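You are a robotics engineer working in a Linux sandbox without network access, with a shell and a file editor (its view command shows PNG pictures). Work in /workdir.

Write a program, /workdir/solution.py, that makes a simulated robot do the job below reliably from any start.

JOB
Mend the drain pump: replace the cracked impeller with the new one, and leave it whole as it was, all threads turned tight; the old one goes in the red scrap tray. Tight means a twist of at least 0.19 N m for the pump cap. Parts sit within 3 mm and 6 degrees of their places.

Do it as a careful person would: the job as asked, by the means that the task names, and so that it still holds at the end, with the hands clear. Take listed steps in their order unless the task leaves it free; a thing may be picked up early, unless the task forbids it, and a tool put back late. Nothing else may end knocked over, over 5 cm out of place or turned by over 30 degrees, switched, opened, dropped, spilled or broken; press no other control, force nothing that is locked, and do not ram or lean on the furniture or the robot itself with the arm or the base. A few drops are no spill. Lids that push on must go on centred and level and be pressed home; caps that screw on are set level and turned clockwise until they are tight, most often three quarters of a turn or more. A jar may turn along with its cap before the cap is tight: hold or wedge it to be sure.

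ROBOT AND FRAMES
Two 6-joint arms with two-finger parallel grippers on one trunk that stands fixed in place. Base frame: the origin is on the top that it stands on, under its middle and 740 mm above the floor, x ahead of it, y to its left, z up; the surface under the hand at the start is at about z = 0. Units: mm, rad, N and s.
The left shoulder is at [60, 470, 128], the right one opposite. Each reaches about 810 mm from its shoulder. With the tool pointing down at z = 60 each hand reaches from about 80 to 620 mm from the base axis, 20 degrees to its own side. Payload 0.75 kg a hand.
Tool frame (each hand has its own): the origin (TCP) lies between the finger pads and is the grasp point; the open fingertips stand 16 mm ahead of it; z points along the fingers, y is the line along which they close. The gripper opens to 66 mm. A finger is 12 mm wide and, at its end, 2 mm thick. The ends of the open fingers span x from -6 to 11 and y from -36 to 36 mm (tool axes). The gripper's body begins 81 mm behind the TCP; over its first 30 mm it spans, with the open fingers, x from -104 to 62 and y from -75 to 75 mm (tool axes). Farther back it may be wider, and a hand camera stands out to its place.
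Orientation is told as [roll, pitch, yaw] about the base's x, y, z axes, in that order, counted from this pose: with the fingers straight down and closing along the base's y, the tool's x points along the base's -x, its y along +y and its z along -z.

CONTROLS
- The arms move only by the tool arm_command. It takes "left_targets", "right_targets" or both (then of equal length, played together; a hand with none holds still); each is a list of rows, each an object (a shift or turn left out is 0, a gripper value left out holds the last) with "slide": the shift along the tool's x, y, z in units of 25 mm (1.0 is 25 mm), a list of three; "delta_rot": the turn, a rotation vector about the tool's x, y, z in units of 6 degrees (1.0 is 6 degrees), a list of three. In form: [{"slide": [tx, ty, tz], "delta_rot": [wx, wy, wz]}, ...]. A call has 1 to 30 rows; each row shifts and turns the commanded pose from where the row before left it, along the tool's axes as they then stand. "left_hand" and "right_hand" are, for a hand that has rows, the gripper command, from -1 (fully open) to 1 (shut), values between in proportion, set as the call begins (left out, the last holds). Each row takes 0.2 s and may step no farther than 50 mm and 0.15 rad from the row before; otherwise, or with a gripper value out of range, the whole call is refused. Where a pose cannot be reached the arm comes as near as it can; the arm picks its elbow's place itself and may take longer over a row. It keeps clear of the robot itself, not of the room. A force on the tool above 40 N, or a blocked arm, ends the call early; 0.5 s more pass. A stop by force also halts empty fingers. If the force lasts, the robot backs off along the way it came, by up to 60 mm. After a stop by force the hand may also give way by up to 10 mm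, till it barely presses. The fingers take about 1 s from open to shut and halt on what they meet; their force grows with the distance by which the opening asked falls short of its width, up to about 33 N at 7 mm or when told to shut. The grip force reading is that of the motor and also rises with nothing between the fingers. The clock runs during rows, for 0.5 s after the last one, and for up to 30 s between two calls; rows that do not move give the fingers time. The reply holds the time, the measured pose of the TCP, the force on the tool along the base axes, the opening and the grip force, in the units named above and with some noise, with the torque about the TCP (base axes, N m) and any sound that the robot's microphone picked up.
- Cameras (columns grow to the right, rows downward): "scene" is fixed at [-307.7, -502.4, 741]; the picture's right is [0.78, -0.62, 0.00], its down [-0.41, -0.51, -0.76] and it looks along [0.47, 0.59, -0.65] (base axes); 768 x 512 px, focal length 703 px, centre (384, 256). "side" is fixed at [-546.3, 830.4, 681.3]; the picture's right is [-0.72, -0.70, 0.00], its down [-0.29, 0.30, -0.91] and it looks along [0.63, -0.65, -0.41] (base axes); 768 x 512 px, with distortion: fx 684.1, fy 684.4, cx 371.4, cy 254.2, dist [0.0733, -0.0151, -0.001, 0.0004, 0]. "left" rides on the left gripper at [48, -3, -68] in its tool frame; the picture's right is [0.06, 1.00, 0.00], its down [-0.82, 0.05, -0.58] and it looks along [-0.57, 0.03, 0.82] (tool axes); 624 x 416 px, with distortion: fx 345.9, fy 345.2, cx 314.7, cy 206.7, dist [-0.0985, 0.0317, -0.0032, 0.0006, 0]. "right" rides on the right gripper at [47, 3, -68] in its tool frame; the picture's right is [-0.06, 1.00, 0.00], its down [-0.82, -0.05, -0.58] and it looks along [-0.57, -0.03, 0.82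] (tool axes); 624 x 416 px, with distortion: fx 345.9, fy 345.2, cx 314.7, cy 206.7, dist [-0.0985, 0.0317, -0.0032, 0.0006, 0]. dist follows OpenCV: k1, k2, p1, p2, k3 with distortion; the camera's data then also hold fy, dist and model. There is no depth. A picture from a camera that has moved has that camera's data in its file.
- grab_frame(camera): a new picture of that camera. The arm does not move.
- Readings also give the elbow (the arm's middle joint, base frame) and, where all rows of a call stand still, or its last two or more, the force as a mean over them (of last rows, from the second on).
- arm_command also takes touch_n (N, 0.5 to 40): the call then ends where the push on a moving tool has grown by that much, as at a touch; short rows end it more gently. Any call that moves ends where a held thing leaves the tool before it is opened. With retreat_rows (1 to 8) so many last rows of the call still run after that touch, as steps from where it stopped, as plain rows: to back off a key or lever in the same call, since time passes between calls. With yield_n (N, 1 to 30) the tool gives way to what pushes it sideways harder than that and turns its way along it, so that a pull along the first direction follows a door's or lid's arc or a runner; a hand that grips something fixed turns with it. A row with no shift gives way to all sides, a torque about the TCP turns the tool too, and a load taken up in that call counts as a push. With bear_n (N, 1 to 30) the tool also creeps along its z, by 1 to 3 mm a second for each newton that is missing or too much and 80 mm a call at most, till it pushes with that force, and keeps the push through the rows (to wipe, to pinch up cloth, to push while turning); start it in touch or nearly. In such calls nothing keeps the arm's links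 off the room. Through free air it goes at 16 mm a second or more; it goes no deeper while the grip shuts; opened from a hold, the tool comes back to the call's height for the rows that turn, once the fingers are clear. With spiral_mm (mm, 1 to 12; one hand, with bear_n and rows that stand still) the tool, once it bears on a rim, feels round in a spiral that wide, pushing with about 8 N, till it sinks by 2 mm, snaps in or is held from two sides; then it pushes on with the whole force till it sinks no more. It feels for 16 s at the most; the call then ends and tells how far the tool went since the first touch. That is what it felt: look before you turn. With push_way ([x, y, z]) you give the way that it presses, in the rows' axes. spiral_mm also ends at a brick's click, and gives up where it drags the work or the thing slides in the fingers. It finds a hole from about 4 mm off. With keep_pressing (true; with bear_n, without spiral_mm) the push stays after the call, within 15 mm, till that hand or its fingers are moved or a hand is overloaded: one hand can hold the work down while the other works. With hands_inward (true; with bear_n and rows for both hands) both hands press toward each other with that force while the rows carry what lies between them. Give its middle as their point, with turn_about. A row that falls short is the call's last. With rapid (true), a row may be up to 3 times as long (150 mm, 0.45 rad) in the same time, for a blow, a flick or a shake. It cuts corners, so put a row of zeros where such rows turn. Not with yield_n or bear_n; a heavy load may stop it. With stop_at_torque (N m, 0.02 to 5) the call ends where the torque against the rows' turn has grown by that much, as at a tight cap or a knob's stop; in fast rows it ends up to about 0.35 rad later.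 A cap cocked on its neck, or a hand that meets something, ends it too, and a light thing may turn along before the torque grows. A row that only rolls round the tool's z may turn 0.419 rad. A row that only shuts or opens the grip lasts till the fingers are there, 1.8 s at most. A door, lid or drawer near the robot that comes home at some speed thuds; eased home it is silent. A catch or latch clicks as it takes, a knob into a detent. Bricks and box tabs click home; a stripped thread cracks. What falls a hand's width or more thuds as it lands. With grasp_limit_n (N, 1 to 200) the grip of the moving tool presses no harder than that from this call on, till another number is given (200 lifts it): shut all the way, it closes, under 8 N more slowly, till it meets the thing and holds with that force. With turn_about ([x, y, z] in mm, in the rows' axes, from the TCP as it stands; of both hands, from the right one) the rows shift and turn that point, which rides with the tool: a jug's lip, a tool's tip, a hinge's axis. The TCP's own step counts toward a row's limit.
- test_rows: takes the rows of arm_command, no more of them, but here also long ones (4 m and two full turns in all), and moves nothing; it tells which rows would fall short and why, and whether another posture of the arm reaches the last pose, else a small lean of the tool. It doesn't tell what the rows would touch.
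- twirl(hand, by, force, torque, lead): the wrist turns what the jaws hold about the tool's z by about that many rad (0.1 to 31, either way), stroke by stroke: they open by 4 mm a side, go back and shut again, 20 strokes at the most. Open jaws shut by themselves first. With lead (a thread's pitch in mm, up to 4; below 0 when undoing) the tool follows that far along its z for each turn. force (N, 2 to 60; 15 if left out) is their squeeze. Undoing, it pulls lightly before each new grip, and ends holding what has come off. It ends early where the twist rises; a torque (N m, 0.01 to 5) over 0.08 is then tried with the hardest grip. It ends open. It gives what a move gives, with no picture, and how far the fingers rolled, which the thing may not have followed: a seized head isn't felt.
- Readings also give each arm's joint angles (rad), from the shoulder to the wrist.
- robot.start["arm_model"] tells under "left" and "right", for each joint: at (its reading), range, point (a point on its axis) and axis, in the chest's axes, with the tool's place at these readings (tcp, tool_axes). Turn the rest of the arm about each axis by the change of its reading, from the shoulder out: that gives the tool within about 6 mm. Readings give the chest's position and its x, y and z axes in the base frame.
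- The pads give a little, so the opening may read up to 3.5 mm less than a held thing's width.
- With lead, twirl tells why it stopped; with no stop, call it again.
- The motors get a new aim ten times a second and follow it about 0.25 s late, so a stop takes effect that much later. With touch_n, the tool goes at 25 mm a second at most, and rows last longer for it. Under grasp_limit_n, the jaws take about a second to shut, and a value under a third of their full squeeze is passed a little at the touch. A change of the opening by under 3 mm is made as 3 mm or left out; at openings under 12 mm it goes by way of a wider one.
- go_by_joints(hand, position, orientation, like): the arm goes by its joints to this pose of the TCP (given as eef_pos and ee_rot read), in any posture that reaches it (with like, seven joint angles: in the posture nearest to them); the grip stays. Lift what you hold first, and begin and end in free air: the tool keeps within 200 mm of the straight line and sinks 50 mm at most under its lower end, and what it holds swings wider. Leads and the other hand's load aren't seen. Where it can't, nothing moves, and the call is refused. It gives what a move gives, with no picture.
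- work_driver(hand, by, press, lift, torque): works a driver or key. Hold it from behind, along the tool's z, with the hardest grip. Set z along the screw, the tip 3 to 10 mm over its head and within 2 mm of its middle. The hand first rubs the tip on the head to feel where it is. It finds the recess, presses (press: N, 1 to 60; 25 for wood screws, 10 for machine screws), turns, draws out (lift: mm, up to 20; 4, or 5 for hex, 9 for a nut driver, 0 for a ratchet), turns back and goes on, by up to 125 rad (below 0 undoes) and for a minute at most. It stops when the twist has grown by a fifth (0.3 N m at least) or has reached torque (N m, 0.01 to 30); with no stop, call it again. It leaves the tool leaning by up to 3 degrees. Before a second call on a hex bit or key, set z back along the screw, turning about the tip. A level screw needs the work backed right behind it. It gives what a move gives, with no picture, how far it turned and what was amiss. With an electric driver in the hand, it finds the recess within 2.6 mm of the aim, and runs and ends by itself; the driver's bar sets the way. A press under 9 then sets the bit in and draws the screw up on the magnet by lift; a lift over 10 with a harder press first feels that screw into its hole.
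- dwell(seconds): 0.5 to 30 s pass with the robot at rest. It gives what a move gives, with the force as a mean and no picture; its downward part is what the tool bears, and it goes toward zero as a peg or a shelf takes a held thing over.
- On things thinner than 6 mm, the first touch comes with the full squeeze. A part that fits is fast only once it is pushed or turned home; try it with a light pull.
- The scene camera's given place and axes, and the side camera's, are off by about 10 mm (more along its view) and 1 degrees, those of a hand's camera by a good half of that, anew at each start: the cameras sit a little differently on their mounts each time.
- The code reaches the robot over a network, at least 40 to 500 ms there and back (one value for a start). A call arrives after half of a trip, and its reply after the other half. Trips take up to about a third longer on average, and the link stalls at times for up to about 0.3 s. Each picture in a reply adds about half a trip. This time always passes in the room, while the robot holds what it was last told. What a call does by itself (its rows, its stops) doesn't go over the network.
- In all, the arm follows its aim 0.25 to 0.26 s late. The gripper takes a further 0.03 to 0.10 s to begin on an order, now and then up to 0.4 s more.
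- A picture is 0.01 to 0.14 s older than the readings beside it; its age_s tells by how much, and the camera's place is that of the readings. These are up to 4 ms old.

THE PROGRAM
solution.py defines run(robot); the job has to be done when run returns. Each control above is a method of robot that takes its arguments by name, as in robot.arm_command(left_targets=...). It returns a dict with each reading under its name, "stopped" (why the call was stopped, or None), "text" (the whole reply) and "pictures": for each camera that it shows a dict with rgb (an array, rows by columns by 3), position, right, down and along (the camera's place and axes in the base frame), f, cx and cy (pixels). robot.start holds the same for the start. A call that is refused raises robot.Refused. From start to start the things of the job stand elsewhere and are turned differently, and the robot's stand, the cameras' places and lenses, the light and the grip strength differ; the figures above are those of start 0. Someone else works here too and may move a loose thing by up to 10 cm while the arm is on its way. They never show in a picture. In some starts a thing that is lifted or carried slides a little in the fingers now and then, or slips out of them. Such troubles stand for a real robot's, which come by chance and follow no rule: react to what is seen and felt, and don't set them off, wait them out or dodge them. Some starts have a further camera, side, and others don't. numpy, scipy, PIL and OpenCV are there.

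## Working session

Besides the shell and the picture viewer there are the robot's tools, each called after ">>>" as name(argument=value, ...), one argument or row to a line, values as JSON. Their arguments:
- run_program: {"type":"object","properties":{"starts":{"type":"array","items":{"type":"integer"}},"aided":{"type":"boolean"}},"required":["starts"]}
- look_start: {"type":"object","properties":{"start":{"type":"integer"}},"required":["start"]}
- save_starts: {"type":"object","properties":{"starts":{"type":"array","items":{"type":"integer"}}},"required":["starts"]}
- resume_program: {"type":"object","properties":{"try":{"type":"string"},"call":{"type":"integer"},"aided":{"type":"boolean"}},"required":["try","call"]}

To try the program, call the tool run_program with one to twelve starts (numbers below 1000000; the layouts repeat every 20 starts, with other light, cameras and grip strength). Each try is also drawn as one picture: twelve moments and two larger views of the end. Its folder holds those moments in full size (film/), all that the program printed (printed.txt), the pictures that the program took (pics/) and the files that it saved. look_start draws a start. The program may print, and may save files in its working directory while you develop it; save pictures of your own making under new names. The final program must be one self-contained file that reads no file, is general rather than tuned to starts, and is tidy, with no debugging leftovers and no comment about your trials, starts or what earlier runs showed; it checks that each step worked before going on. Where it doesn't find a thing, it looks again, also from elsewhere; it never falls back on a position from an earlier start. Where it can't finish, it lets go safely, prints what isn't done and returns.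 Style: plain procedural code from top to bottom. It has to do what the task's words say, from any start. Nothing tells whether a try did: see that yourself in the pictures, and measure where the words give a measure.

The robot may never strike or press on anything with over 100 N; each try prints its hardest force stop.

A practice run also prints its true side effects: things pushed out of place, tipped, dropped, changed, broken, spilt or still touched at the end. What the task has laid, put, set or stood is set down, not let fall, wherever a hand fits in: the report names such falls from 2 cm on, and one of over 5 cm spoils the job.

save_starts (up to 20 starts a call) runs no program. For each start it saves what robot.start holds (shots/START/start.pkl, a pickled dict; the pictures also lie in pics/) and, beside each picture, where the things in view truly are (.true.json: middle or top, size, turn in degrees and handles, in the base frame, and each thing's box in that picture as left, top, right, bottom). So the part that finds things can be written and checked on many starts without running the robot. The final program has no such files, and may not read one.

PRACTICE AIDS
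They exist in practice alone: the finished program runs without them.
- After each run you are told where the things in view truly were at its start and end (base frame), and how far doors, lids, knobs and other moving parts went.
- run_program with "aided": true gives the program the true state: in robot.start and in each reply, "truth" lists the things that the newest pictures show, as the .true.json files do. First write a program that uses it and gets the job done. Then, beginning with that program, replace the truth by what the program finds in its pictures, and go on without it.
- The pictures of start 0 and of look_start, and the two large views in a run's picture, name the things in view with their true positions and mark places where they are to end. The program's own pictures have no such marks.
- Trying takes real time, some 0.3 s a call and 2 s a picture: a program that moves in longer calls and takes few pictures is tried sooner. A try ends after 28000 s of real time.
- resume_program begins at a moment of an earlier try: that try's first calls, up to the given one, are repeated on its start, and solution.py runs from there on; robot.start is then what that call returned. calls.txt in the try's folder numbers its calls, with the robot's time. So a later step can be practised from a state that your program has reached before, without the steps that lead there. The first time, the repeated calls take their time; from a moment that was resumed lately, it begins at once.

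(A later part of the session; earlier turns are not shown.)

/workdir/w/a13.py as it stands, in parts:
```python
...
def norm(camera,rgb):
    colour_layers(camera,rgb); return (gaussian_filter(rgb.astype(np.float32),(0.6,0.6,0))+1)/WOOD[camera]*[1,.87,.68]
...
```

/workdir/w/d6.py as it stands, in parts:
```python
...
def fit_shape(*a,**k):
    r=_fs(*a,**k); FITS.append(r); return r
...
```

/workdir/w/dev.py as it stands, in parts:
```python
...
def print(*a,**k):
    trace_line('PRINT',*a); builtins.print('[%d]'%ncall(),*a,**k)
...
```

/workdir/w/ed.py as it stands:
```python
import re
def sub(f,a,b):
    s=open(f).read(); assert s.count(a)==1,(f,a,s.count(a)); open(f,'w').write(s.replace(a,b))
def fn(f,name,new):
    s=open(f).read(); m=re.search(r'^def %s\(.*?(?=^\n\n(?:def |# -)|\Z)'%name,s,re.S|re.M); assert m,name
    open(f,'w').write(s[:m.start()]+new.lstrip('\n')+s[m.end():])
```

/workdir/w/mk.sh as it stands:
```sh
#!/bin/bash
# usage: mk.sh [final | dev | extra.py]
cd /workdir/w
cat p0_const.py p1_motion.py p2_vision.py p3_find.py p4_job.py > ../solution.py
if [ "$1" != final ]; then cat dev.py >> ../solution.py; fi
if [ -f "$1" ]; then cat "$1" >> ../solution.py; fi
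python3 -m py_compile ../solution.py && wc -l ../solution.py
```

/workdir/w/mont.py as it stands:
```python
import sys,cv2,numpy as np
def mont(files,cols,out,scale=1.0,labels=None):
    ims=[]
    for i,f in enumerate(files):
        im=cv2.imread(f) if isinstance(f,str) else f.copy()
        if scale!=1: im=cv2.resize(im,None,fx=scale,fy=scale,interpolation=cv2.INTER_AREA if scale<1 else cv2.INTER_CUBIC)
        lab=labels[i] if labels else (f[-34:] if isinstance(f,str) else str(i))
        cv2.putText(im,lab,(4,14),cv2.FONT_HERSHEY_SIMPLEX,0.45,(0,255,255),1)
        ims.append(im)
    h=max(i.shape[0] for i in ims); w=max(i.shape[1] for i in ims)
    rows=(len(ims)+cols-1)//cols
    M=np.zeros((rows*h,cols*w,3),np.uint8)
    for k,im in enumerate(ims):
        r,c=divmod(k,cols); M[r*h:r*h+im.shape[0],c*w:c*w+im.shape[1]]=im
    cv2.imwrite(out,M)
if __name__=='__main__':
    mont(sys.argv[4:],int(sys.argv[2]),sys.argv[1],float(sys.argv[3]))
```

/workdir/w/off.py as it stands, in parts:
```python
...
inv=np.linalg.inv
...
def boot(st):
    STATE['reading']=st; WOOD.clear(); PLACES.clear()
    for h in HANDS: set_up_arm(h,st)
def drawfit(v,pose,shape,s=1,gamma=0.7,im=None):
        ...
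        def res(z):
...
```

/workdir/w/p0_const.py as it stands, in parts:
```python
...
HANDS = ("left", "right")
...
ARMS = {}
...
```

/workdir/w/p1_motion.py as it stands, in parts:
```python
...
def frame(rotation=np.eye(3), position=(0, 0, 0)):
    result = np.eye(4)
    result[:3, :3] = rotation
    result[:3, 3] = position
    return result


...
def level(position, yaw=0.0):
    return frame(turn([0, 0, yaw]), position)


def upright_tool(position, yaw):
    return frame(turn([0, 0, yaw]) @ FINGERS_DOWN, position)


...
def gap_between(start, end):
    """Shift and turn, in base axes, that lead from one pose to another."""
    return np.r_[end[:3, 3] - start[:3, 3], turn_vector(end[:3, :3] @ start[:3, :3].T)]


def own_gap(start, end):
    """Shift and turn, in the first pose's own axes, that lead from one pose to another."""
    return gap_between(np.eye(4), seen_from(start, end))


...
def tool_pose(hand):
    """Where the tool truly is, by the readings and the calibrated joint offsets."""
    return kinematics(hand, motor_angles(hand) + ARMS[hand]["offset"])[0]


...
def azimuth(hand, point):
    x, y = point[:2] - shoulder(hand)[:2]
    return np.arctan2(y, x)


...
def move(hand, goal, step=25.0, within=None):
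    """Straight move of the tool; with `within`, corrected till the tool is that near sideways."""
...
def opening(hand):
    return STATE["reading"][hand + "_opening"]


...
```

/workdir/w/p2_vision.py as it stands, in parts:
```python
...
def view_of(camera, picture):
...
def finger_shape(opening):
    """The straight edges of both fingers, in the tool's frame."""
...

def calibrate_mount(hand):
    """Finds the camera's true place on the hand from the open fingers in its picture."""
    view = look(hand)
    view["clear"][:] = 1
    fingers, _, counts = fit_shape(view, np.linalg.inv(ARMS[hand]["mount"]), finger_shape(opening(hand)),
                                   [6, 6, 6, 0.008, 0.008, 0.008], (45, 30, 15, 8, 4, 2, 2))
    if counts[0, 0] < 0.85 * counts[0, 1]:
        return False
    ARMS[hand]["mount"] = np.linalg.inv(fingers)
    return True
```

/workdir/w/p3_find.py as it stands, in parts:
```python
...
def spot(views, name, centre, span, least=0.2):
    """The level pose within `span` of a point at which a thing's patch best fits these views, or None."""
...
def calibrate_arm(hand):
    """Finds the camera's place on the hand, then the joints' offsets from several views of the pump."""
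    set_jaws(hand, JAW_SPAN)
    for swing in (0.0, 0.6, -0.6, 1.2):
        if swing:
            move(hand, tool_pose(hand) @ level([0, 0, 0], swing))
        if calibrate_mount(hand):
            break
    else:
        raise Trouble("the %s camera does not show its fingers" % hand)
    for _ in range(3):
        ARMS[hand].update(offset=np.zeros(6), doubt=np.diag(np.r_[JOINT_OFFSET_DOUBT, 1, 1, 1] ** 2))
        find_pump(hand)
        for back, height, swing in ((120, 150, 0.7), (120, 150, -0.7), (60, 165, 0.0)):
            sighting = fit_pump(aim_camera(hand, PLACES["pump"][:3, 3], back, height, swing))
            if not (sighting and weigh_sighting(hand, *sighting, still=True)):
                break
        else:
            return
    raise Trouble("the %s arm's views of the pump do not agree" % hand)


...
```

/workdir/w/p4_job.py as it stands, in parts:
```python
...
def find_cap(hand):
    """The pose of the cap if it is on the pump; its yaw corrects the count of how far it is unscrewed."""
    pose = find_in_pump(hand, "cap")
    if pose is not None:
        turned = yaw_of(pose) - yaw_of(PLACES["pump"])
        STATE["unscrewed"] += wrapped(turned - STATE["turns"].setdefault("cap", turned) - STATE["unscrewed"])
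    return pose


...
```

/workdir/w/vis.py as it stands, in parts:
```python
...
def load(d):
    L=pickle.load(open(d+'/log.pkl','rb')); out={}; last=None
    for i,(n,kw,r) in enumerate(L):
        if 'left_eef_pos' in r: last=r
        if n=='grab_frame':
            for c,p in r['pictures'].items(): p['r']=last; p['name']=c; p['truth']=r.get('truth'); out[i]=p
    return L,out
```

```bash
cd /workdir; cat > w/d20.py <<'E'
exec(open('w/off.py').read())
import glob,time
rows=[]
for s in sorted(int(x) for x in os.listdir('shots')):
    st=pickle.load(open('shots/%d/start.pkl'%s,'rb')); boot(st)
    for h in HANDS:
        v=view_of(h,st['pictures'][h]); v['clear'][:]=1
        m=ARMS[h]['mount']; res=[]
        for k,sh in enumerate([(0,0,0)]+[tuple(d*e) for e in np.eye(3) for d in (-10,10)]):
            g=np.linalg.inv(frame(position=sh)@m)
            f,_,c=fit_shape(v,g,finger_shape(opening(h)),[6,6,6,.008,.008,.008],(45,30,15,8,4,2,2))
            res.append((c[0,0]/c[0,1],c[0,0],gap_between(m,inv(f))))
        b=max(res,key=lambda r:r[1]); rows.append((s,h,res[0][0],b[0],b[2],sum(r[1]>b[1]-6 for r in res)))
        if res[0][0]<b[0]-0.05 or np.linalg.norm(b[2][:3])>13: print(s,h,'first %.2f best %.2f'%(res[0][0],b[0]),b[2]*D,'hits',rows[-1][-1])
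E=np.array([r[4]*D for r in rows if r[3]>0.7]); print(len(rows),len(E),'std',E.std(0),'max',abs(E).max(0),'mean',E.mean(0))
E
time python3 w/d20.py
```

```text
18 right first 0.99 best 0.99 [-10.14   5.81   7.84   0.21   0.25  -0.22] hits 3
45 right first 0.47 best 0.55 [-12.69   4.4    6.95   0.19   0.27   0.15] hits 2
105 right first 0.86 best 0.86 [ 0.05  9.02 -9.85 -0.29  0.42  0.47] hits 3
112 right first 0.94 best 0.94 [  9.33   3.55 -21.43   0.1    0.26  -0.31] hits 3
121 right first 0.30 best 1.00 [-14.01   6.87   9.97   0.85   0.17   0.22] hits 1
130 right first 0.27 best 0.83 [ 19.44  -1.12 -15.53  -0.73   0.01   0.3 ] hits 1
147 left first 0.87 best 0.87 [  6.36  -2.79 -16.6    0.15  -0.05   0.33] hits 3
149 left first 0.97 best 0.97 [-1.88  4.87 14.27 -0.24  0.18 -0.24] hits 3
151 right first 0.62 best 0.99 [-7.6   5.55 15.    0.33  0.09 -0.04] hits 2
160 158 std [4.78 3.5  5.82 0.31 0.27 0.33] max [19.44 10.93 21.43  0.88  0.67  0.9 ] mean [-0.16  0.45 -0.98 -0.04  0.02  0.01]
real	1m2.261s
user	1m1.913s
sys	0m0.248s
```

```bash
cd /workdir; cat > w/d21.py <<'E'
exec(open('w/off.py').read())
import itertools
ims=[]
for s,h in ((45,'right'),(130,'right'),(112,'right'),(121,'right'),(105,'right'),(147,'left')):
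    st=pickle.load(open('shots/%d/start.pkl'%s,'rb')); boot(st)
    v=view_of(h,st['pictures'][h]); v['clear'][:]=1; v['rgb']=st['pictures'][h]['rgb']
    m=ARMS[h]['mount']; res=[]
    for sh in sorted(itertools.product((0,-9,9,-18,18),(0,-8,8),(0,-9,9,-18,18)),key=np.linalg.norm):
        f,_,c=fit_shape(v,np.linalg.inv(frame(position=sh)@m),finger_shape(opening(h)),[6,6,6,.008,.008,.008],(45,30,15,8,4,2,2))
        res.append((c[0,0]/c[0,1],c[0,0],gap_between(m,inv(f)),f,c[0,1]))
    b=max(res,key=lambda r:r[1]); print(s,h,'%.2f'%b[0],b[4],b[2]*D,'hits',[k for k,r in enumerate(res) if np.linalg.norm((r[2]-b[2])[:3])<1.5],'best wrong %.2f'%max(r[0] for r in res if np.linalg.norm((r[2]-b[2])[:3])>=1.5))
    ims.append(drawfit(v,b[3],finger_shape(opening(h)),1))
cv2.imwrite('w/m1.png',np.vstack([np.hstack(ims[i:i+3]) for i in (0,3)]))
E
time python3 w/d21.py
```

```text
45 right 0.89 141 [-14.11   1.62  13.21   0.18   0.06  -0.32] hits [16, 20, 29, 40, 44, 48, 56, 58, 64, 68, 70] best wrong 0.57
130 right 0.84 179 [ 19.44  -1.12 -15.54  -0.73   0.01   0.3 ] hits [6, 17, 25, 30, 37, 38, 41, 45, 53, 59, 61, 65, 71, 73] best wrong 0.56
112 right 0.94 180 [  9.33   3.55 -21.43   0.1    0.26  -0.31] hits [0, 3, 6, 9, 14, 17, 23, 25, 27, 33, 41, 51, 53, 61, 65, 71, 73] best wrong 0.58
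121 right 1.00 152 [-14.     6.87   9.97   0.85   0.16   0.22] hits [5, 12, 16, 21, 22, 29, 36, 40, 44, 50, 58, 64, 70] best wrong 0.65
105 right 0.86 180 [ 0.05  9.02 -9.85 -0.29  0.42  0.47] hits [0, 2, 3, 5, 9, 10, 12, 14, 15, 17, 21, 22, 25, 27, 33, 41, 53] best wrong 0.58
147 left 0.87 180 [  6.36  -2.79 -16.6    0.15  -0.05   0.33] hits [0, 1, 3, 6, 7, 9, 13, 14, 17, 23, 25, 27, 31, 33, 41, 51, 53, 65, 73] best wrong 0.51
real	0m19.966s
user	0m20.023s
sys	0m0.132s
```

View /workdir/w/m1.png

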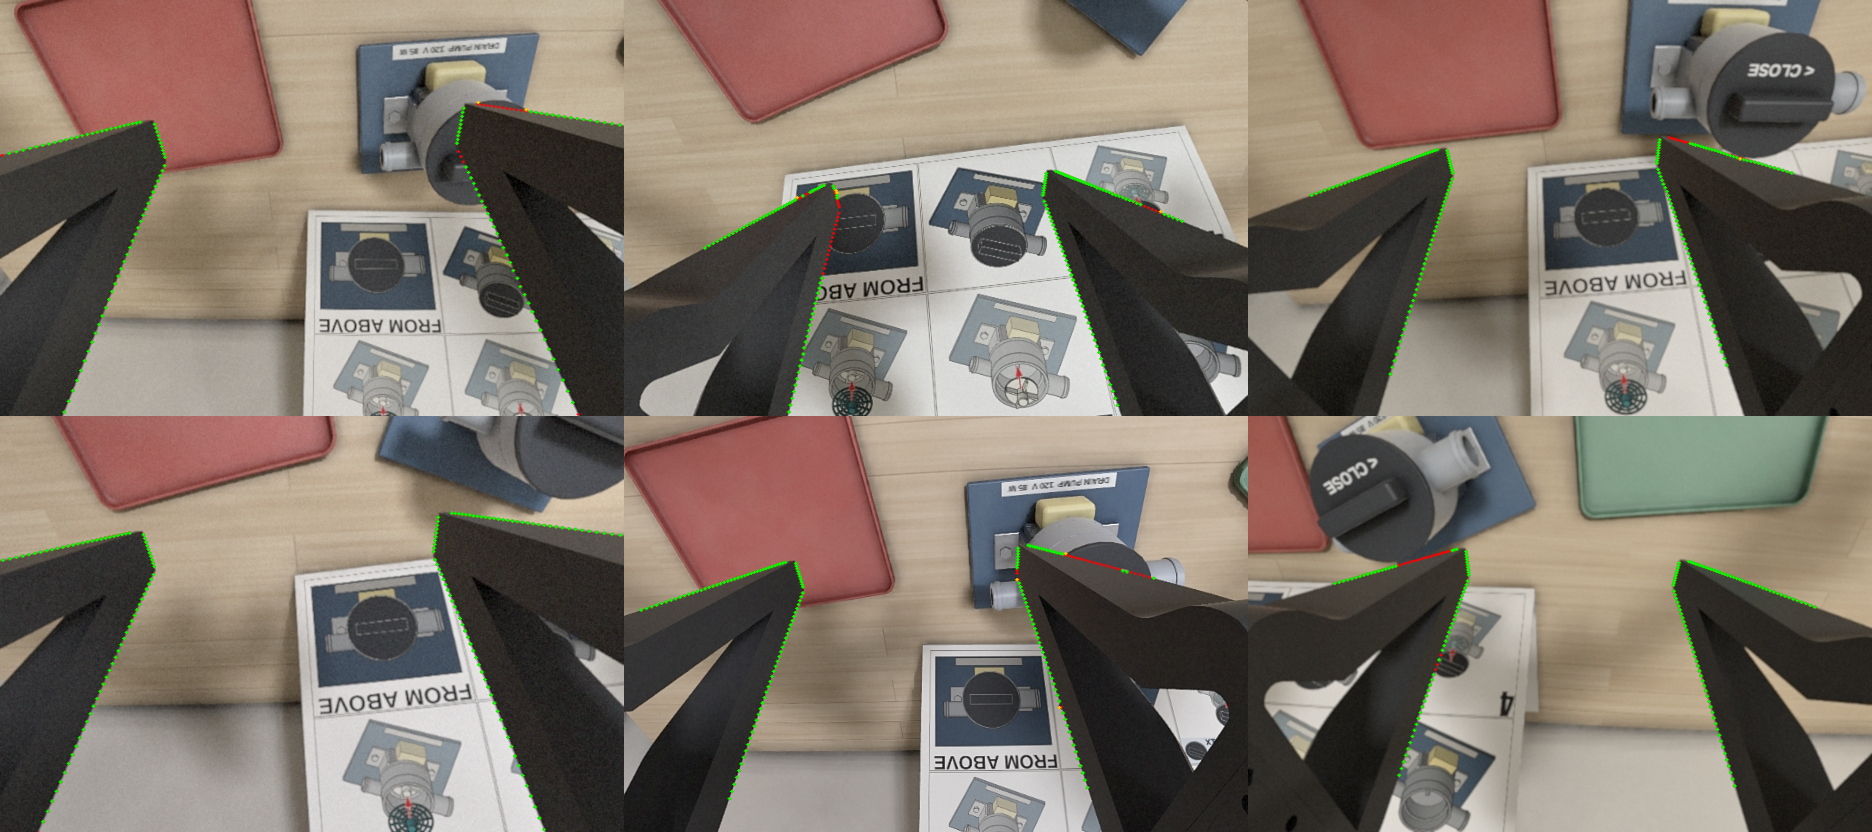

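```bash
cd /workdir/w; python3 - <<'E'
from ed import *
fn('p2_vision.py','calibrate_mount','''def calibrate_mount(hand):
    """Finds the camera's true place on the hand from the open fingers in its picture; tells whether it did."""
    view = look(hand)
    view["clear"][:] = 1
    shifts = [(x, y, z) for x in (0, -6, 6) for y in (0, -6, 6) for z in range(-32, 33, 8)]
    for shift in sorted(shifts, key=np.linalg.norm):
        guess = np.linalg.inv(ARMS[hand]["mount"] @ frame(position=shift))
        fingers, _, counts = fit_shape(view, guess, finger_shape(opening(hand)),
                                       [6, 6, 6, 0.008, 0.008, 0.008], (45, 30, 15, 8, 4, 2, 2))
        if counts[0, 0] > 0.85 * max(counts[0, 1], 100):
            ARMS[hand]["mount"] = np.linalg.inv(fingers)
            return True
    return False
''')
sub('p3_find.py','''    for swing in (0.0, 0.6, -0.6, 1.2):
        if swing:
            move(hand, tool_pose(hand) @ level([0, 0, 0], swing))
        if calibrate_mount(hand):
            break
''','''    for swing in (0.6, -0.6, 1.2, 0.0):
        if calibrate_mount(hand):
            break
        place = tool_pose(hand)[:3, 3]
        move(hand, upright_tool(place, azimuth(hand, place) + swing))
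''')
E
cd ..; cat > w/d22.py <<'E'
exec(open('w/off.py').read())
import time,json
rows=[]; errs=[]
for s in sorted(int(x) for x in os.listdir('shots')):
    st=pickle.load(open('shots/%d/start.pkl'%s,'rb')); boot(st)
    look=lambda h: view_of(h,st['pictures'][h])
    for h in HANDS:
        m=ARMS[h]['mount']; t=time.time(); ok=calibrate_mount(h); g=own_gap(m,ARMS[h]['mount'])*D
        rows.append(g)
        if not ok or np.linalg.norm(g[:3])>12: print(s,h,ok,g,'%.1fs'%(time.time()-t))
    T={}
    for f in os.listdir('shots/%d/pics'%s):
        if f.endswith('true.json'):
            j=json.load(open('shots/%d/pics/%s'%(s,f))); j=j['things'] if isinstance(j,dict) and 'things' in j else j
            for o in j: T[o['name']]=o
    for name,tn in (('pump','drain pump'),('green tray','green spares tray'),('red tray','red scrap tray')):
        e=[]
        for c in st['pictures']:
            if c in HANDS: continue
            f=spot([look(c)],name,np.array([300.,0,0]),450)
            e.append(None if f is None else round(float(np.linalg.norm(f[:2,3]-T[tn]['centre'][:2]))))
        if e[0] is None or e[0]>55: print('   ',s,name,e)
print(np.std(rows,0))
E
time python3 w/d22.py
```

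```text
0 right False [ 0. -0.  0.  0.  0. -0.] 4.5s
    0 green tray [69, 19]
    1 green tray [None, 14]
2 right False [-0. -0.  0.  0.  0. -0.] 4.5s
7 right False [ 0. -0.  0. -0.  0. -0.] 4.8s
12 left False [ 0. -0.  0.  0. -0.  0.] 3.6s
    12 green tray [102, 6]
    13 red tray [None, 6]
15 right False [ 0.  0. -0. -0.  0. -0.] 4.0s
    15 green tray [59, 17]
18 right True [ 6.4   3.48 12.05  0.24 -0.06 -0.31] 0.1s
19 right True [-3.84  0.71 11.48 -0.51 -0.05 -0.08] 0.0s
    19 green tray [101, 90]
    19 red tray [62, 14]
45 left False [ 0. -0.  0. -0.  0. -0.] 2.7s
45 right True [ 2.47  3.84 18.85  0.05  0.03 -0.37] 0.3s
    45 pump [None, 15]
102 left False [ 0. -0.  0.  0. -0.  0.] 2.8s
102 right False [ 0. -0.  0. -0. -0.  0.] 2.7s
105 left False [ 0.  0. -0.  0.  0. -0.] 2.7s
105 right True [ 9.    5.19 -8.39  0.43 -0.05  0.54] 0.1s
    105 red tray [61, 16]
112 left False [ 0.  0. -0. -0.  0. -0.] 2.9s
112 right True [  3.02   4.49 -23.01   0.26   0.08  -0.31] 0.1s
116 left False [-0.  0. -0. -0.  0. -0.] 3.0s
117 left False [ 0.  0. -0. -0. -0.  0.] 4.0s
    118 green tray [67, None]
121 right True [ 7.67  5.36 15.98  0.12 -0.83 -0.31] 0.2s
122 right False [ 0. -0.  0. -0. -0.  0.] 4.1s
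125 left False [ 0. -0.  0. -0.  0. -0.] 4.3s
    126 pump [None, 4]
    126 green tray [None, 3]
127 right False [-0.  0. -0. -0. -0.  0.] 2.9s
    127 green tray [None, 17]
    128 pump [None, 10]
130 right False [ 0. -0.  0.  0.  0. -0.] 5.4s
131 left True [10.95  4.01 -5.45  0.17  0.16 -0.17] 0.1s
131 right True [ 4.47 -1.94 11.03 -0.23 -0.54  0.02] 0.1s
132 left False [ 0. -0.  0. -0.  0. -0.] 3.8s
132 right False [-0.  0. -0. -0. -0.  0.] 2.9s
    132 pump [None, None]
    133 pump [None, None]
    133 green tray [76, 18]
134 right True [ -3.2   -0.66 -12.    -0.39  -0.24  -0.25] 0.1s
135 left False [ 0. -0.  0.  0.  0. -0.] 2.8s
136 left False [ 0. -0.  0.  0.  0. -0.] 3.3s
    136 green tray [75, 5]
140 left True [  0.25  -2.57 -11.8    0.29   0.57   0.23] 0.1s
142 left False [-0.  0. -0. -0. -0.  0.] 2.7s
    144 pump [None, 6]
147 left True [ -2.42   4.21 -17.33  -0.04  -0.32   0.18] 0.1s
149 left True [ 4.78 -6.42 12.92  0.17  0.34 -0.06] 0.1s
149 right False [-0.  0. -0.  0. -0.  0.] 2.8s
150 left True [ -0.07   4.79 -11.61  -0.53   0.08  -0.12] 0.1s
151 right True [ 5.96 -2.71 16.45  0.08 -0.25 -0.22] 0.2s
152 left False [-0. -0.  0. -0.  0. -0.] 2.6s
    152 pump [None, 14]
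    153 green tray [76, 18]
155 left False [ 0. -0.  0. -0.  0. -0.] 2.7s
    157 green tray [None, 9]
[3.3  3.34 6.07 0.24 0.29 0.31]
real	6m8.583s
user	6m5.829s
sys	0m2.783s
```

```bash
cd /workdir/w; ./mk.sh dev
```

```text
1422 ../solution.py
```

>>> run_program(
  starts=[45,121,112,130,147,149],
  aided=true,
)

```text
start 45: the program ran to its end; ended at 768 s after 471 calls; force stops 0; side effects: none; picture: runs/036_start45/film.png
truly, at the start (base frame, mm): drain pump middle [367.0, 80.0, 54.0], turned -87.0 degrees; new impeller middle [238.0, 362.0, 17.0], turned -126.0 degrees; pump cap middle [367.0, 80.0, 115.0], turned -87.0 degrees; pump scrap top [334.0, -191.0, 4.0], turned -83.0 degrees; red scrap tray middle [334.0, -191.0, 6.0], turned -83.0 degrees; green spares tray middle [299.0, 373.0, 6.0], turned -126.0 degrees; pump leaflet middle [591.0, 150.0, 133.0], turned -93.0 degrees
truly, at the end (base frame, mm): drain pump middle [367.0, 80.0, 54.0], turned -87.0 degrees; new impeller middle [367.0, 80.0, 73.0], turned -177.0 degrees; pump cap middle [367.0, 80.0, 115.0], turned -86.0 degrees; cracked impeller middle [335.0, -194.0, 17.0], turned -136.0 degrees; pump scrap top [334.0, -191.0, 4.0], turned -83.0 degrees; green spares tray middle [299.0, 373.0, 6.0], turned -126.0 degrees; red scrap tray middle [334.0, -191.0, 6.0], turned -83.0 degrees; blue tape gun middle [111.0, 794.0, 29.0], turned 10.0 degrees
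[471] The pump is mended.

start 121: the program ran to its end; ended at 777 s after 466 calls; force stops 0; side effects: none; picture: runs/036_start121/film.png
truly, at the start (base frame, mm): drain pump middle [309.0, 20.0, 54.0], turned -109.0 degrees; new impeller middle [209.0, 259.0, 17.0], turned -77.0 degrees; pump cap middle [309.0, 20.0, 115.0], turned -109.0 degrees; pump scrap top [269.0, -226.0, 4.0], turned -80.0 degrees; red scrap tray middle [269.0, -226.0, 6.0], turned -80.0 degrees; green spares tray middle [240.0, 312.0, 6.0], turned -77.0 degrees; pump leaflet middle [530.0, 65.0, 133.0], turned -85.0 degrees
truly, at the end (base frame, mm): drain pump middle [309.0, 20.0, 54.0], turned -109.0 degrees; new impeller middle [309.0, 20.0, 73.0], turned -21.0 degrees; pump cap middle [309.0, 20.0, 115.0], turned -108.0 degrees; cracked impeller middle [268.0, -228.0, 17.0], turned 139.0 degrees; pump scrap top [269.0, -226.0, 4.0], turned -80.0 degrees; green spares tray middle [240.0, 312.0, 6.0], turned -77.0 degrees; red scrap tray middle [269.0, -226.0, 6.0], turned -80.0 degrees; blue tape gun middle [61.0, 744.0, 29.0], turned 10.0 degrees
[466] The pump is mended.

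start 112: the program ran to its end; ended at 826 s after 551 calls; force stops 0; side effects: none; picture: runs/036_start112/film.png
truly, at the start (base frame, mm): drain pump middle [359.0, 14.0, 54.0], turned -95.0 degrees; new impeller middle [209.0, 279.0, 17.0], turned -122.0 degrees; pump cap middle [359.0, 14.0, 115.0], turned -95.0 degrees; pump scrap top [314.0, -234.0, 4.0], turned -90.0 degrees; red scrap tray middle [314.0, -234.0, 6.0], turned -90.0 degrees; pump leaflet middle [542.0, 40.0, 133.0], turned -90.0 degrees; green spares tray middle [268.0, 294.0, 6.0], turned -122.0 degrees
truly, at the end (base frame, mm): drain pump middle [359.0, 13.0, 54.0], turned -95.0 degrees; pump cap middle [359.0, 13.0, 115.0], turned -145.0 degrees; cracked impeller middle [311.0, -231.0, 17.0], turned -137.0 degrees; pump scrap top [314.0, -234.0, 4.0], turned -90.0 degrees; green spares tray middle [268.0, 294.0, 6.0], turned -122.0 degrees; red scrap tray middle [314.0, -234.0, 6.0], turned -90.0 degrees; blue tape gun middle [61.0, 744.0, 29.0], turned 10.0 degrees
[551] The pump is mended.

start 130: the program ran to its end; ended at 769 s after 467 calls; force stops 0; side effects: none; picture: runs/036_start130/film.png
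truly, at the start (base frame, mm): drain pump middle [245.0, 39.0, 54.0], turned -122.0 degrees; new impeller middle [198.0, 253.0, 17.0], turned -92.0 degrees; pump cap middle [245.0, 39.0, 115.0], turned -122.0 degrees; pump scrap top [266.0, -224.0, 4.0], turned -72.0 degrees; pump leaflet middle [524.0, -64.0, 133.0], turned -86.0 degrees; red scrap tray middle [266.0, -224.0, 6.0], turned -72.0 degrees; green spares tray middle [241.0, 296.0, 6.0], turned -92.0 degrees
truly, at the end (base frame, mm): drain pump middle [245.0, 38.0, 54.0], turned -122.0 degrees; new impeller middle [245.0, 38.0, 73.0], turned -34.0 degrees; pump cap middle [245.0, 38.0, 115.0], turned -137.0 degrees; cracked impeller middle [267.0, -224.0, 17.0], turned -123.0 degrees; pump scrap top [266.0, -224.0, 4.0], turned -72.0 degrees; green spares tray middle [241.0, 296.0, 6.0], turned -92.0 degrees; red scrap tray middle [266.0, -224.0, 6.0], turned -72.0 degrees; blue tape gun middle [61.0, 744.0, 29.0], turned 10.0 degrees; pump leaflet middle [524.0, -64.0, 133.0], turned -86.0 degrees
[159] take strainer out: the left arm was stopped: stopped in row 5 (left hand): the held thing left the tool; the commanded pose is now the measured one
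[467] The pump is mended.

start 147: the program ran to its end; ended at 759 s after 524 calls; force stops 0; side effects: none; picture: runs/036_start147/film.png
truly, at the start (base frame, mm): drain pump middle [316.0, 45.0, 54.0], turned -64.0 degrees; new impeller middle [209.0, 229.0, 17.0], turned -82.0 degrees; pump cap middle [316.0, 45.0, 115.0], turned -64.0 degrees; pump scrap top [311.0, -183.0, 4.0], turned -86.0 degrees; pump leaflet middle [530.0, -63.0, 133.0], turned -88.0 degrees; red scrap tray middle [311.0, -183.0, 6.0], turned -86.0 degrees; green spares tray middle [245.0, 279.0, 6.0], turned -82.0 degrees
truly, at the end (base frame, mm): drain pump middle [316.0, 45.0, 54.0], turned -64.0 degrees; new impeller middle [316.0, 45.0, 73.0], turned -65.0 degrees; pump cap middle [316.0, 45.0, 115.0], turned -64.0 degrees; cracked impeller middle [314.0, -183.0, 17.0], turned -130.0 degrees; pump scrap top [311.0, -183.0, 4.0], turned -86.0 degrees; green spares tray middle [245.0, 279.0, 6.0], turned -82.0 degrees; red scrap tray middle [311.0, -183.0, 6.0], turned -86.0 degrees; blue tape gun middle [61.0, 744.0, 29.0], turned 10.0 degrees; pump leaflet middle [530.0, -63.0, 133.0], turned -88.0 degrees
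[374] screw cap on: the cap has slid in the fingers
[524] The pump is mended.

start 149: the program ran to its end; ended at 677 s after 448 calls; force stops 0; side effects: none; picture: runs/036_start149/film.png
truly, at the start (base frame, mm): drain pump middle [215.0, -2.0, 54.0], turned -67.0 degrees; new impeller middle [158.0, 187.0, 17.0], turned -95.0 degrees; pump cap middle [215.0, -2.0, 115.0], turned -67.0 degrees; pump scrap top [232.0, -235.0, 4.0], turned -85.0 degrees; pump leaflet middle [465.0, -125.0, 133.0], turned -95.0 degrees; red scrap tray middle [232.0, -235.0, 6.0], turned -85.0 degrees; green spares tray middle [204.0, 229.0, 6.0], turned -95.0 degrees
truly, at the end (base frame, mm): drain pump middle [215.0, -2.0, 54.0], turned -67.0 degrees; new impeller middle [215.0, -3.0, 73.0], turned -65.0 degrees; pump cap middle [215.0, -2.0, 115.0], turned -66.0 degrees; cracked impeller middle [235.0, -238.0, 17.0], turned -130.0 degrees; pump scrap top [232.0, -235.0, 4.0], turned -85.0 degrees; green spares tray middle [204.0, 229.0, 6.0], turned -95.0 degrees; red scrap tray middle [232.0, -235.0, 6.0], turned -85.0 degrees; pump leaflet middle [465.0, -125.0, 133.0], turned -95.0 degrees; blue tape gun middle [11.0, 694.0, 29.0], turned 10.0 degrees
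[448] The pump is mended.
```

```bash
cd /workdir; for s in 112 130; do echo == $s; grep -E "twist|find_cap|find_in_pump.*'cap'|comes_free|ease_down|measure_hold|> insert|press|find_outside.*cap" runs/036_start$s/trace.txt | cut -c1-215 | awk '/find_in_pump.*cap|twist|comes_free|find_cap/ || NR>1000' | grep -v find_cap | sed 's/left//; s/find_in_pump/fip/; s/tilt 0.0//' | cut -c1-175; done
```

```text
== 112
  [40 t=61] fip['', 'cap'] (353.4 12.9 97.6 | -95.0 )true(359 14 98 | -95 tilt 0)
  [48 t=74] twist['', 2.48] False tool(351.9 11.9 136.0 | 45.8 tilt 1.9) F=[5.2, -9.9, 14.7] T=[0.55, 0.33, -0.02] op=13.0
  [56 t=86] fip['', 'cap'] (353.5 12.9 98.8 | 46.5 )true(359 14 99 | 46 tilt 0)
  [67 t=103] twist['', 2.48] False tool(353.4 12.9 137.6 | 8.4 tilt 0.5) F=[-7.4, 11.6, 3.0] T=[0.12, 0.02, -0.05] op=13.0
  [74 t=113] fip['', 'cap'] (353.5 12.6 100.0 | -171.2 )true(359 14 100 | -171 tilt 0)
  [83 t=130] twist['', 2.48] False tool(353.7 13.0 135.4 | -30.2 tilt 0.2) F=[2.6, -6.0, 14.5] T=[0.53, 0.26, -0.07] op=13.0
  [93 t=140] fip['', 'cap'] (353.3 12.7 101.2 | -30.9 )true(359 14 102 | -30 tilt 0)
  [103 t=159] twist['', 2.48] False tool(353.5 13.3 140.2 | -69.7 tilt 0.9) F=[-5.1, 9.4, 5.1] T=[0.0, -0.21, -0.05] op=13.0
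  [110 t=166] fip['', 'cap'] (353.4 12.7 102.3 | 111.4 )true(359 14 103 | 111 tilt 0)
  [119 t=180] twist['', 2.48] False tool(353.4 12.5 141.7 | 72.5 tilt 0.5) F=[3.3, -5.1, 16.8] T=[0.49, 0.22, -0.08] op=13.0
  [127 t=192] fip['', 'cap'] (353.6 12.6 103.8 | -107.0 )true(359 14 104 | -107 tilt 0)
  [137 t=208] twist['', 2.48] False tool(353.8 13.0 140.6 | 34.8 tilt 0.3) F=[-1.1, 0.2, 8.3] T=[-0.07, -0.23, -0.06] op=13.0
  [146 t=222] fip['', 'cap'] (353.4 12.7 104.9 | 34.4 )true(359 14 105 | 35 tilt 0)
  [160 t=246] twist['', 2.48, 0.12]{'stop_at_torque': 0.3} False tool(354.2 12.9 141.4 | -4.8 tilt 2.0) F=[4.7, -6.0, 14.4] T=[0.61, 0.06, -0.13] op=13.0
  [163 t=251] comes_free[''] True tool(353.8 12.9 148.5 | -3.8 tilt 0.2) F=[-2.5, 4.7, -2.1] T=[-0.03, -0.1, -0.04] op=13.0
  [328 t=507] twist['', -0.18, 0.05] False tool(353.5 10.1 93.0 | -94.0 tilt 0.2) F=[4.3, -5.6, 10.7] T=[0.43, 0.28, 0.13] op=13.4
  [382 t=574] fip['', 'cap'] Nonetrue(145 172 0 | 106 tilt 0)
  [413 t=614] twist['', -2.16]{'stop_at_torque': 0.3} False tool(353.6 13.1 141.8 | 142.2 tilt 0.8) F=[4.9, -7.8, 7.8] T=[0.28, 0.35, 0.02] op=13.0
  [421 t=627] fip['', 'cap'] (352.8 13.1 104.7 | -37.8 )true(359 13 105 | -37 tilt 0)
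  [429 t=640] twist['', -2.48, 0.2]{'stop_at_torque': 0.3} False tool(353.0 13.4 140.6 | -178.7 tilt 1.0) F=[-2.8, 3.0, 4.9] T=[0.15, 0.33, 0.04] op=13.0
  [437 t=653] fip['', 'cap'] (353.1 13.1 103.5 | -178.3 )true(359 13 104 | -178 tilt 0)
  [447 t=669] twist['', -2.48, 0.2]{'stop_at_torque': 0.3} False tool(352.2 12.6 138.1 | -139.0 tilt 1.5) F=[-1.2, 0.2, 6.0] T=[-0.25, 0.34, 0.05] op=13.0
  [455 t=680] fip['', 'cap'] (352.9 13.1 102.2 | 41.3 )true(359 13 103 | 41 tilt 0)
  [467 t=700] twist['', -2.48, 0.2]{'stop_at_torque': 0.3} False tool(352.7 12.9 138.2 | -99.5 tilt 1.7) F=[2.8, -4.3, 6.5] T=[-0.02, 0.38, 0.03] op=13.0
  [475 t=709] fip['', 'cap'] (353.1 12.9 101.4 | -99.2 )true(359 13 101 | -99 tilt 0)
  [484 t=727] twist['', -2.48, 0.2]{'stop_at_torque': 0.3} False tool(353.5 12.6 136.5 | -60.7 tilt 0.7) F=[-2.9, 6.3, 8.2] T=[0.02, 0.11, 0.06] op=13.0
  [492 t=736] fip['', 'cap'] (352.8 13.3 100.1 | 120.5 )true(359 13 100 | 120 tilt 0)
  [508 t=756] twist['', -2.48, 0.2]{'stop_at_torque': 0.3} False tool(354.1 13.0 137.0 | 159.4 tilt 1.0) F=[-2.1, 4.7, 7.3] T=[0.01, 0.09, 0.06] op=13.0
  [516 t=769] fip['', 'cap'] (353.1 13.2 98.9 | -21.2 )true(359 13 99 | -20 tilt 0)
  [524 t=785] twist['', -2.48, 0.09]{'stop_at_torque': 0.3} True tool(353.0 13.9 134.0 | -142.1 tilt 2.0) F=[0.1, -0.1, 0.9] T=[0.18, -0.03, -0.22] op=13.1
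  [531 t=795] fip['', 'cap'] (352.9 13.2 97.7 | -141.0 )true(359 13 98 | -141 tilt 0)
  [542 t=811] twist['', -2.48, 0.09]{'stop_at_torque': 0.3} True tool(353.4 13.2 132.5 | 33.8 tilt 0.4) F=[-3.1, 4.7, 0.0] T=[-0.1, -0.1, -0.26] op=13.0
  [550 t=822] fip['', 'cap'] (352.8 13.0 98.0 | -145.6 )true(359 13 98 | -145 tilt 0)
== 130
  [38 t=60] fip['', 'cap'] (243.6 40.1 98.0 | -121.1 )true(245 39 98 | -122 tilt 0)
  [44 t=73] twist['', 2.48] False tool(242.7 39.3 133.6 | 20.4 tilt 0.4) F=[-1.3, 2.9, 5.8] T=[0.24, 0.17, 0.0] op=13.1
  [51 t=84] fip['', 'cap'] (243.6 39.9 99.0 | 20.9 )true(245 39 99 | 19 tilt 0)
  [58 t=99] twist['', 2.48] False tool(243.5 39.4 135.1 | -18.1 tilt 0.3) F=[-1.0, 2.4, 8.1] T=[-0.04, -0.3, -0.11] op=13.0
  [65 t=108] fip['', 'cap'] (243.7 40.0 100.3 | 163.1 )true(245 39 100 | 162 tilt 0)
  [74 t=126] twist['', 2.48] False tool(243.2 39.9 135.8 | -55.4 tilt 1.1) F=[-1.6, 4.3, 9.8] T=[0.41, -0.05, -0.09] op=13.0
  [81 t=136] fip['', 'cap'] (243.8 39.9 101.4 | -55.3 )true(245 39 102 | -56 tilt 0)
  [88 t=148] twist['', 2.48] False tool(243.5 38.8 137.0 | 85.7 tilt 0.2) F=[-0.1, 0.4, 10.0] T=[-0.04, 0.15, -0.06] op=13.0
  [95 t=161] fip['', 'cap'] (243.7 40.0 102.8 | 86.9 )true(245 38 103 | 85 tilt 0)
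  [102 t=174] twist['', 2.48] False tool(243.1 39.7 138.6 | 48.7 tilt 0.5) F=[1.7, -1.3, 7.5] T=[0.35, -0.14, -0.07] op=13.1
  [109 t=186] fip['', 'cap'] (243.4 40.0 103.6 | -130.7 )true(245 38 104 | -132 tilt 0)
  [117 t=201] twist['', 2.48] False tool(243.4 39.4 142.4 | 10.4 tilt 0.5) F=[-2.0, 3.8, 8.1] T=[0.19, -0.06, -0.07] op=13.1
  [126 t=215] fip['', 'cap'] (243.7 40.1 104.9 | 11.7 )true(245 38 105 | 10 tilt 0)
  [134 t=233] twist['', 2.48, 0.12]{'stop_at_torque': 0.3} False tool(244.8 38.8 137.5 | -27.2 tilt 1.6) F=[1.1, -1.1, 2.6] T=[0.27, 0.11, 0.0] op=13.0
  [135 t=235] comes_free[''] True tool(243.8 40.8 144.2 | -27.0 tilt 0.6) F=[-3.0, 5.7, -4.4] T=[-0.15, -0.17, 0.02] op=13.0
  [323 t=527] fip['', 'cap'] Nonetrue(254 319 4 | 143 tilt 0)
  [354 t=570] twist['', -1.86]{'stop_at_torque': 0.3} False tool(243.9 39.5 141.2 | 133.4 tilt 1.8) F=[1.7, -3.8, 7.1] T=[0.13, 0.3, 0.08] op=13.1
  [362 t=585] fip['', 'cap'] (243.3 40.3 105.2 | -46.1 )true(245 39 105 | -47 tilt 0)
  [369 t=598] twist['', -2.48, 0.2]{'stop_at_torque': 0.3} False tool(244.1 39.7 138.5 | 172.0 tilt 0.4) F=[-1.3, 2.2, 11.2] T=[0.21, 0.21, 0.05] op=13.0
  [376 t=610] fip['', 'cap'] (243.4 40.3 103.8 | 172.3 )true(245 38 104 | 172 tilt 0)
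  [383 t=623] twist['', -2.48, 0.2]{'stop_at_torque': 0.3} False tool(243.5 39.9 137.0 | -149.3 tilt 0.6) F=[-0.3, -0.3, 10.7] T=[0.18, 0.07, 0.03] op=13.1
  [390 t=634] fip['', 'cap'] (243.3 40.4 102.8 | 32.9 )true(245 38 102 | 31 tilt 0)
  [398 t=651] twist['', -2.48, 0.2]{'stop_at_torque': 0.3} False tool(243.2 38.7 137.6 | -108.6 tilt 0.5) F=[-0.9, 1.3, 9.3] T=[-0.13, 0.15, 0.01] op=13.0
  [405 t=660] fip['', 'cap'] (243.3 40.2 101.7 | -108.0 )true(245 38 101 | -109 tilt 0)
  [413 t=677] twist['', -2.48, 0.2]{'stop_at_torque': 0.3} False tool(243.7 38.5 135.0 | -69.8 tilt 0.3) F=[0.3, 0.9, 8.4] T=[0.14, 0.13, 0.07] op=13.0
  [420 t=686] fip['', 'cap'] (243.5 40.2 100.8 | 110.9 )true(245 38 100 | 110 tilt 0)
  [428 t=699] twist['', -2.48, 0.2]{'stop_at_torque': 0.3} False tool(243.9 39.2 135.3 | 148.9 tilt 1.2) F=[-0.5, 0.3, 6.3] T=[0.25, 0.26, 0.02] op=13.1
  [436 t=713] fip['', 'cap'] (243.4 40.2 99.4 | -30.2 )true(245 38 99 | -31 tilt 0)
  [445 t=731] twist['', -2.48, 0.09]{'stop_at_torque': 0.3} True tool(242.5 38.4 135.1 | -133.2 tilt 0.6) F=[-1.1, 3.8, 0.3] T=[-0.15, -0.14, -0.15] op=13.1
  [452 t=740] fip['', 'cap'] (243.4 40.1 98.4 | -132.7 )true(245 38 98 | -133 tilt 0)
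  [459 t=754] twist['', -2.48, 0.09]{'stop_at_torque': 0.3} True tool(243.7 39.9 133.7 | 43.0 tilt 0.4) F=[-0.9, 2.6, -2.5] T=[0.01, -0.05, -0.34] op=13.1
  [466 t=765] fip['', 'cap'] (243.4 40.2 98.5 | -136.6 )true(245 38 98 | -137 tilt 0)
```

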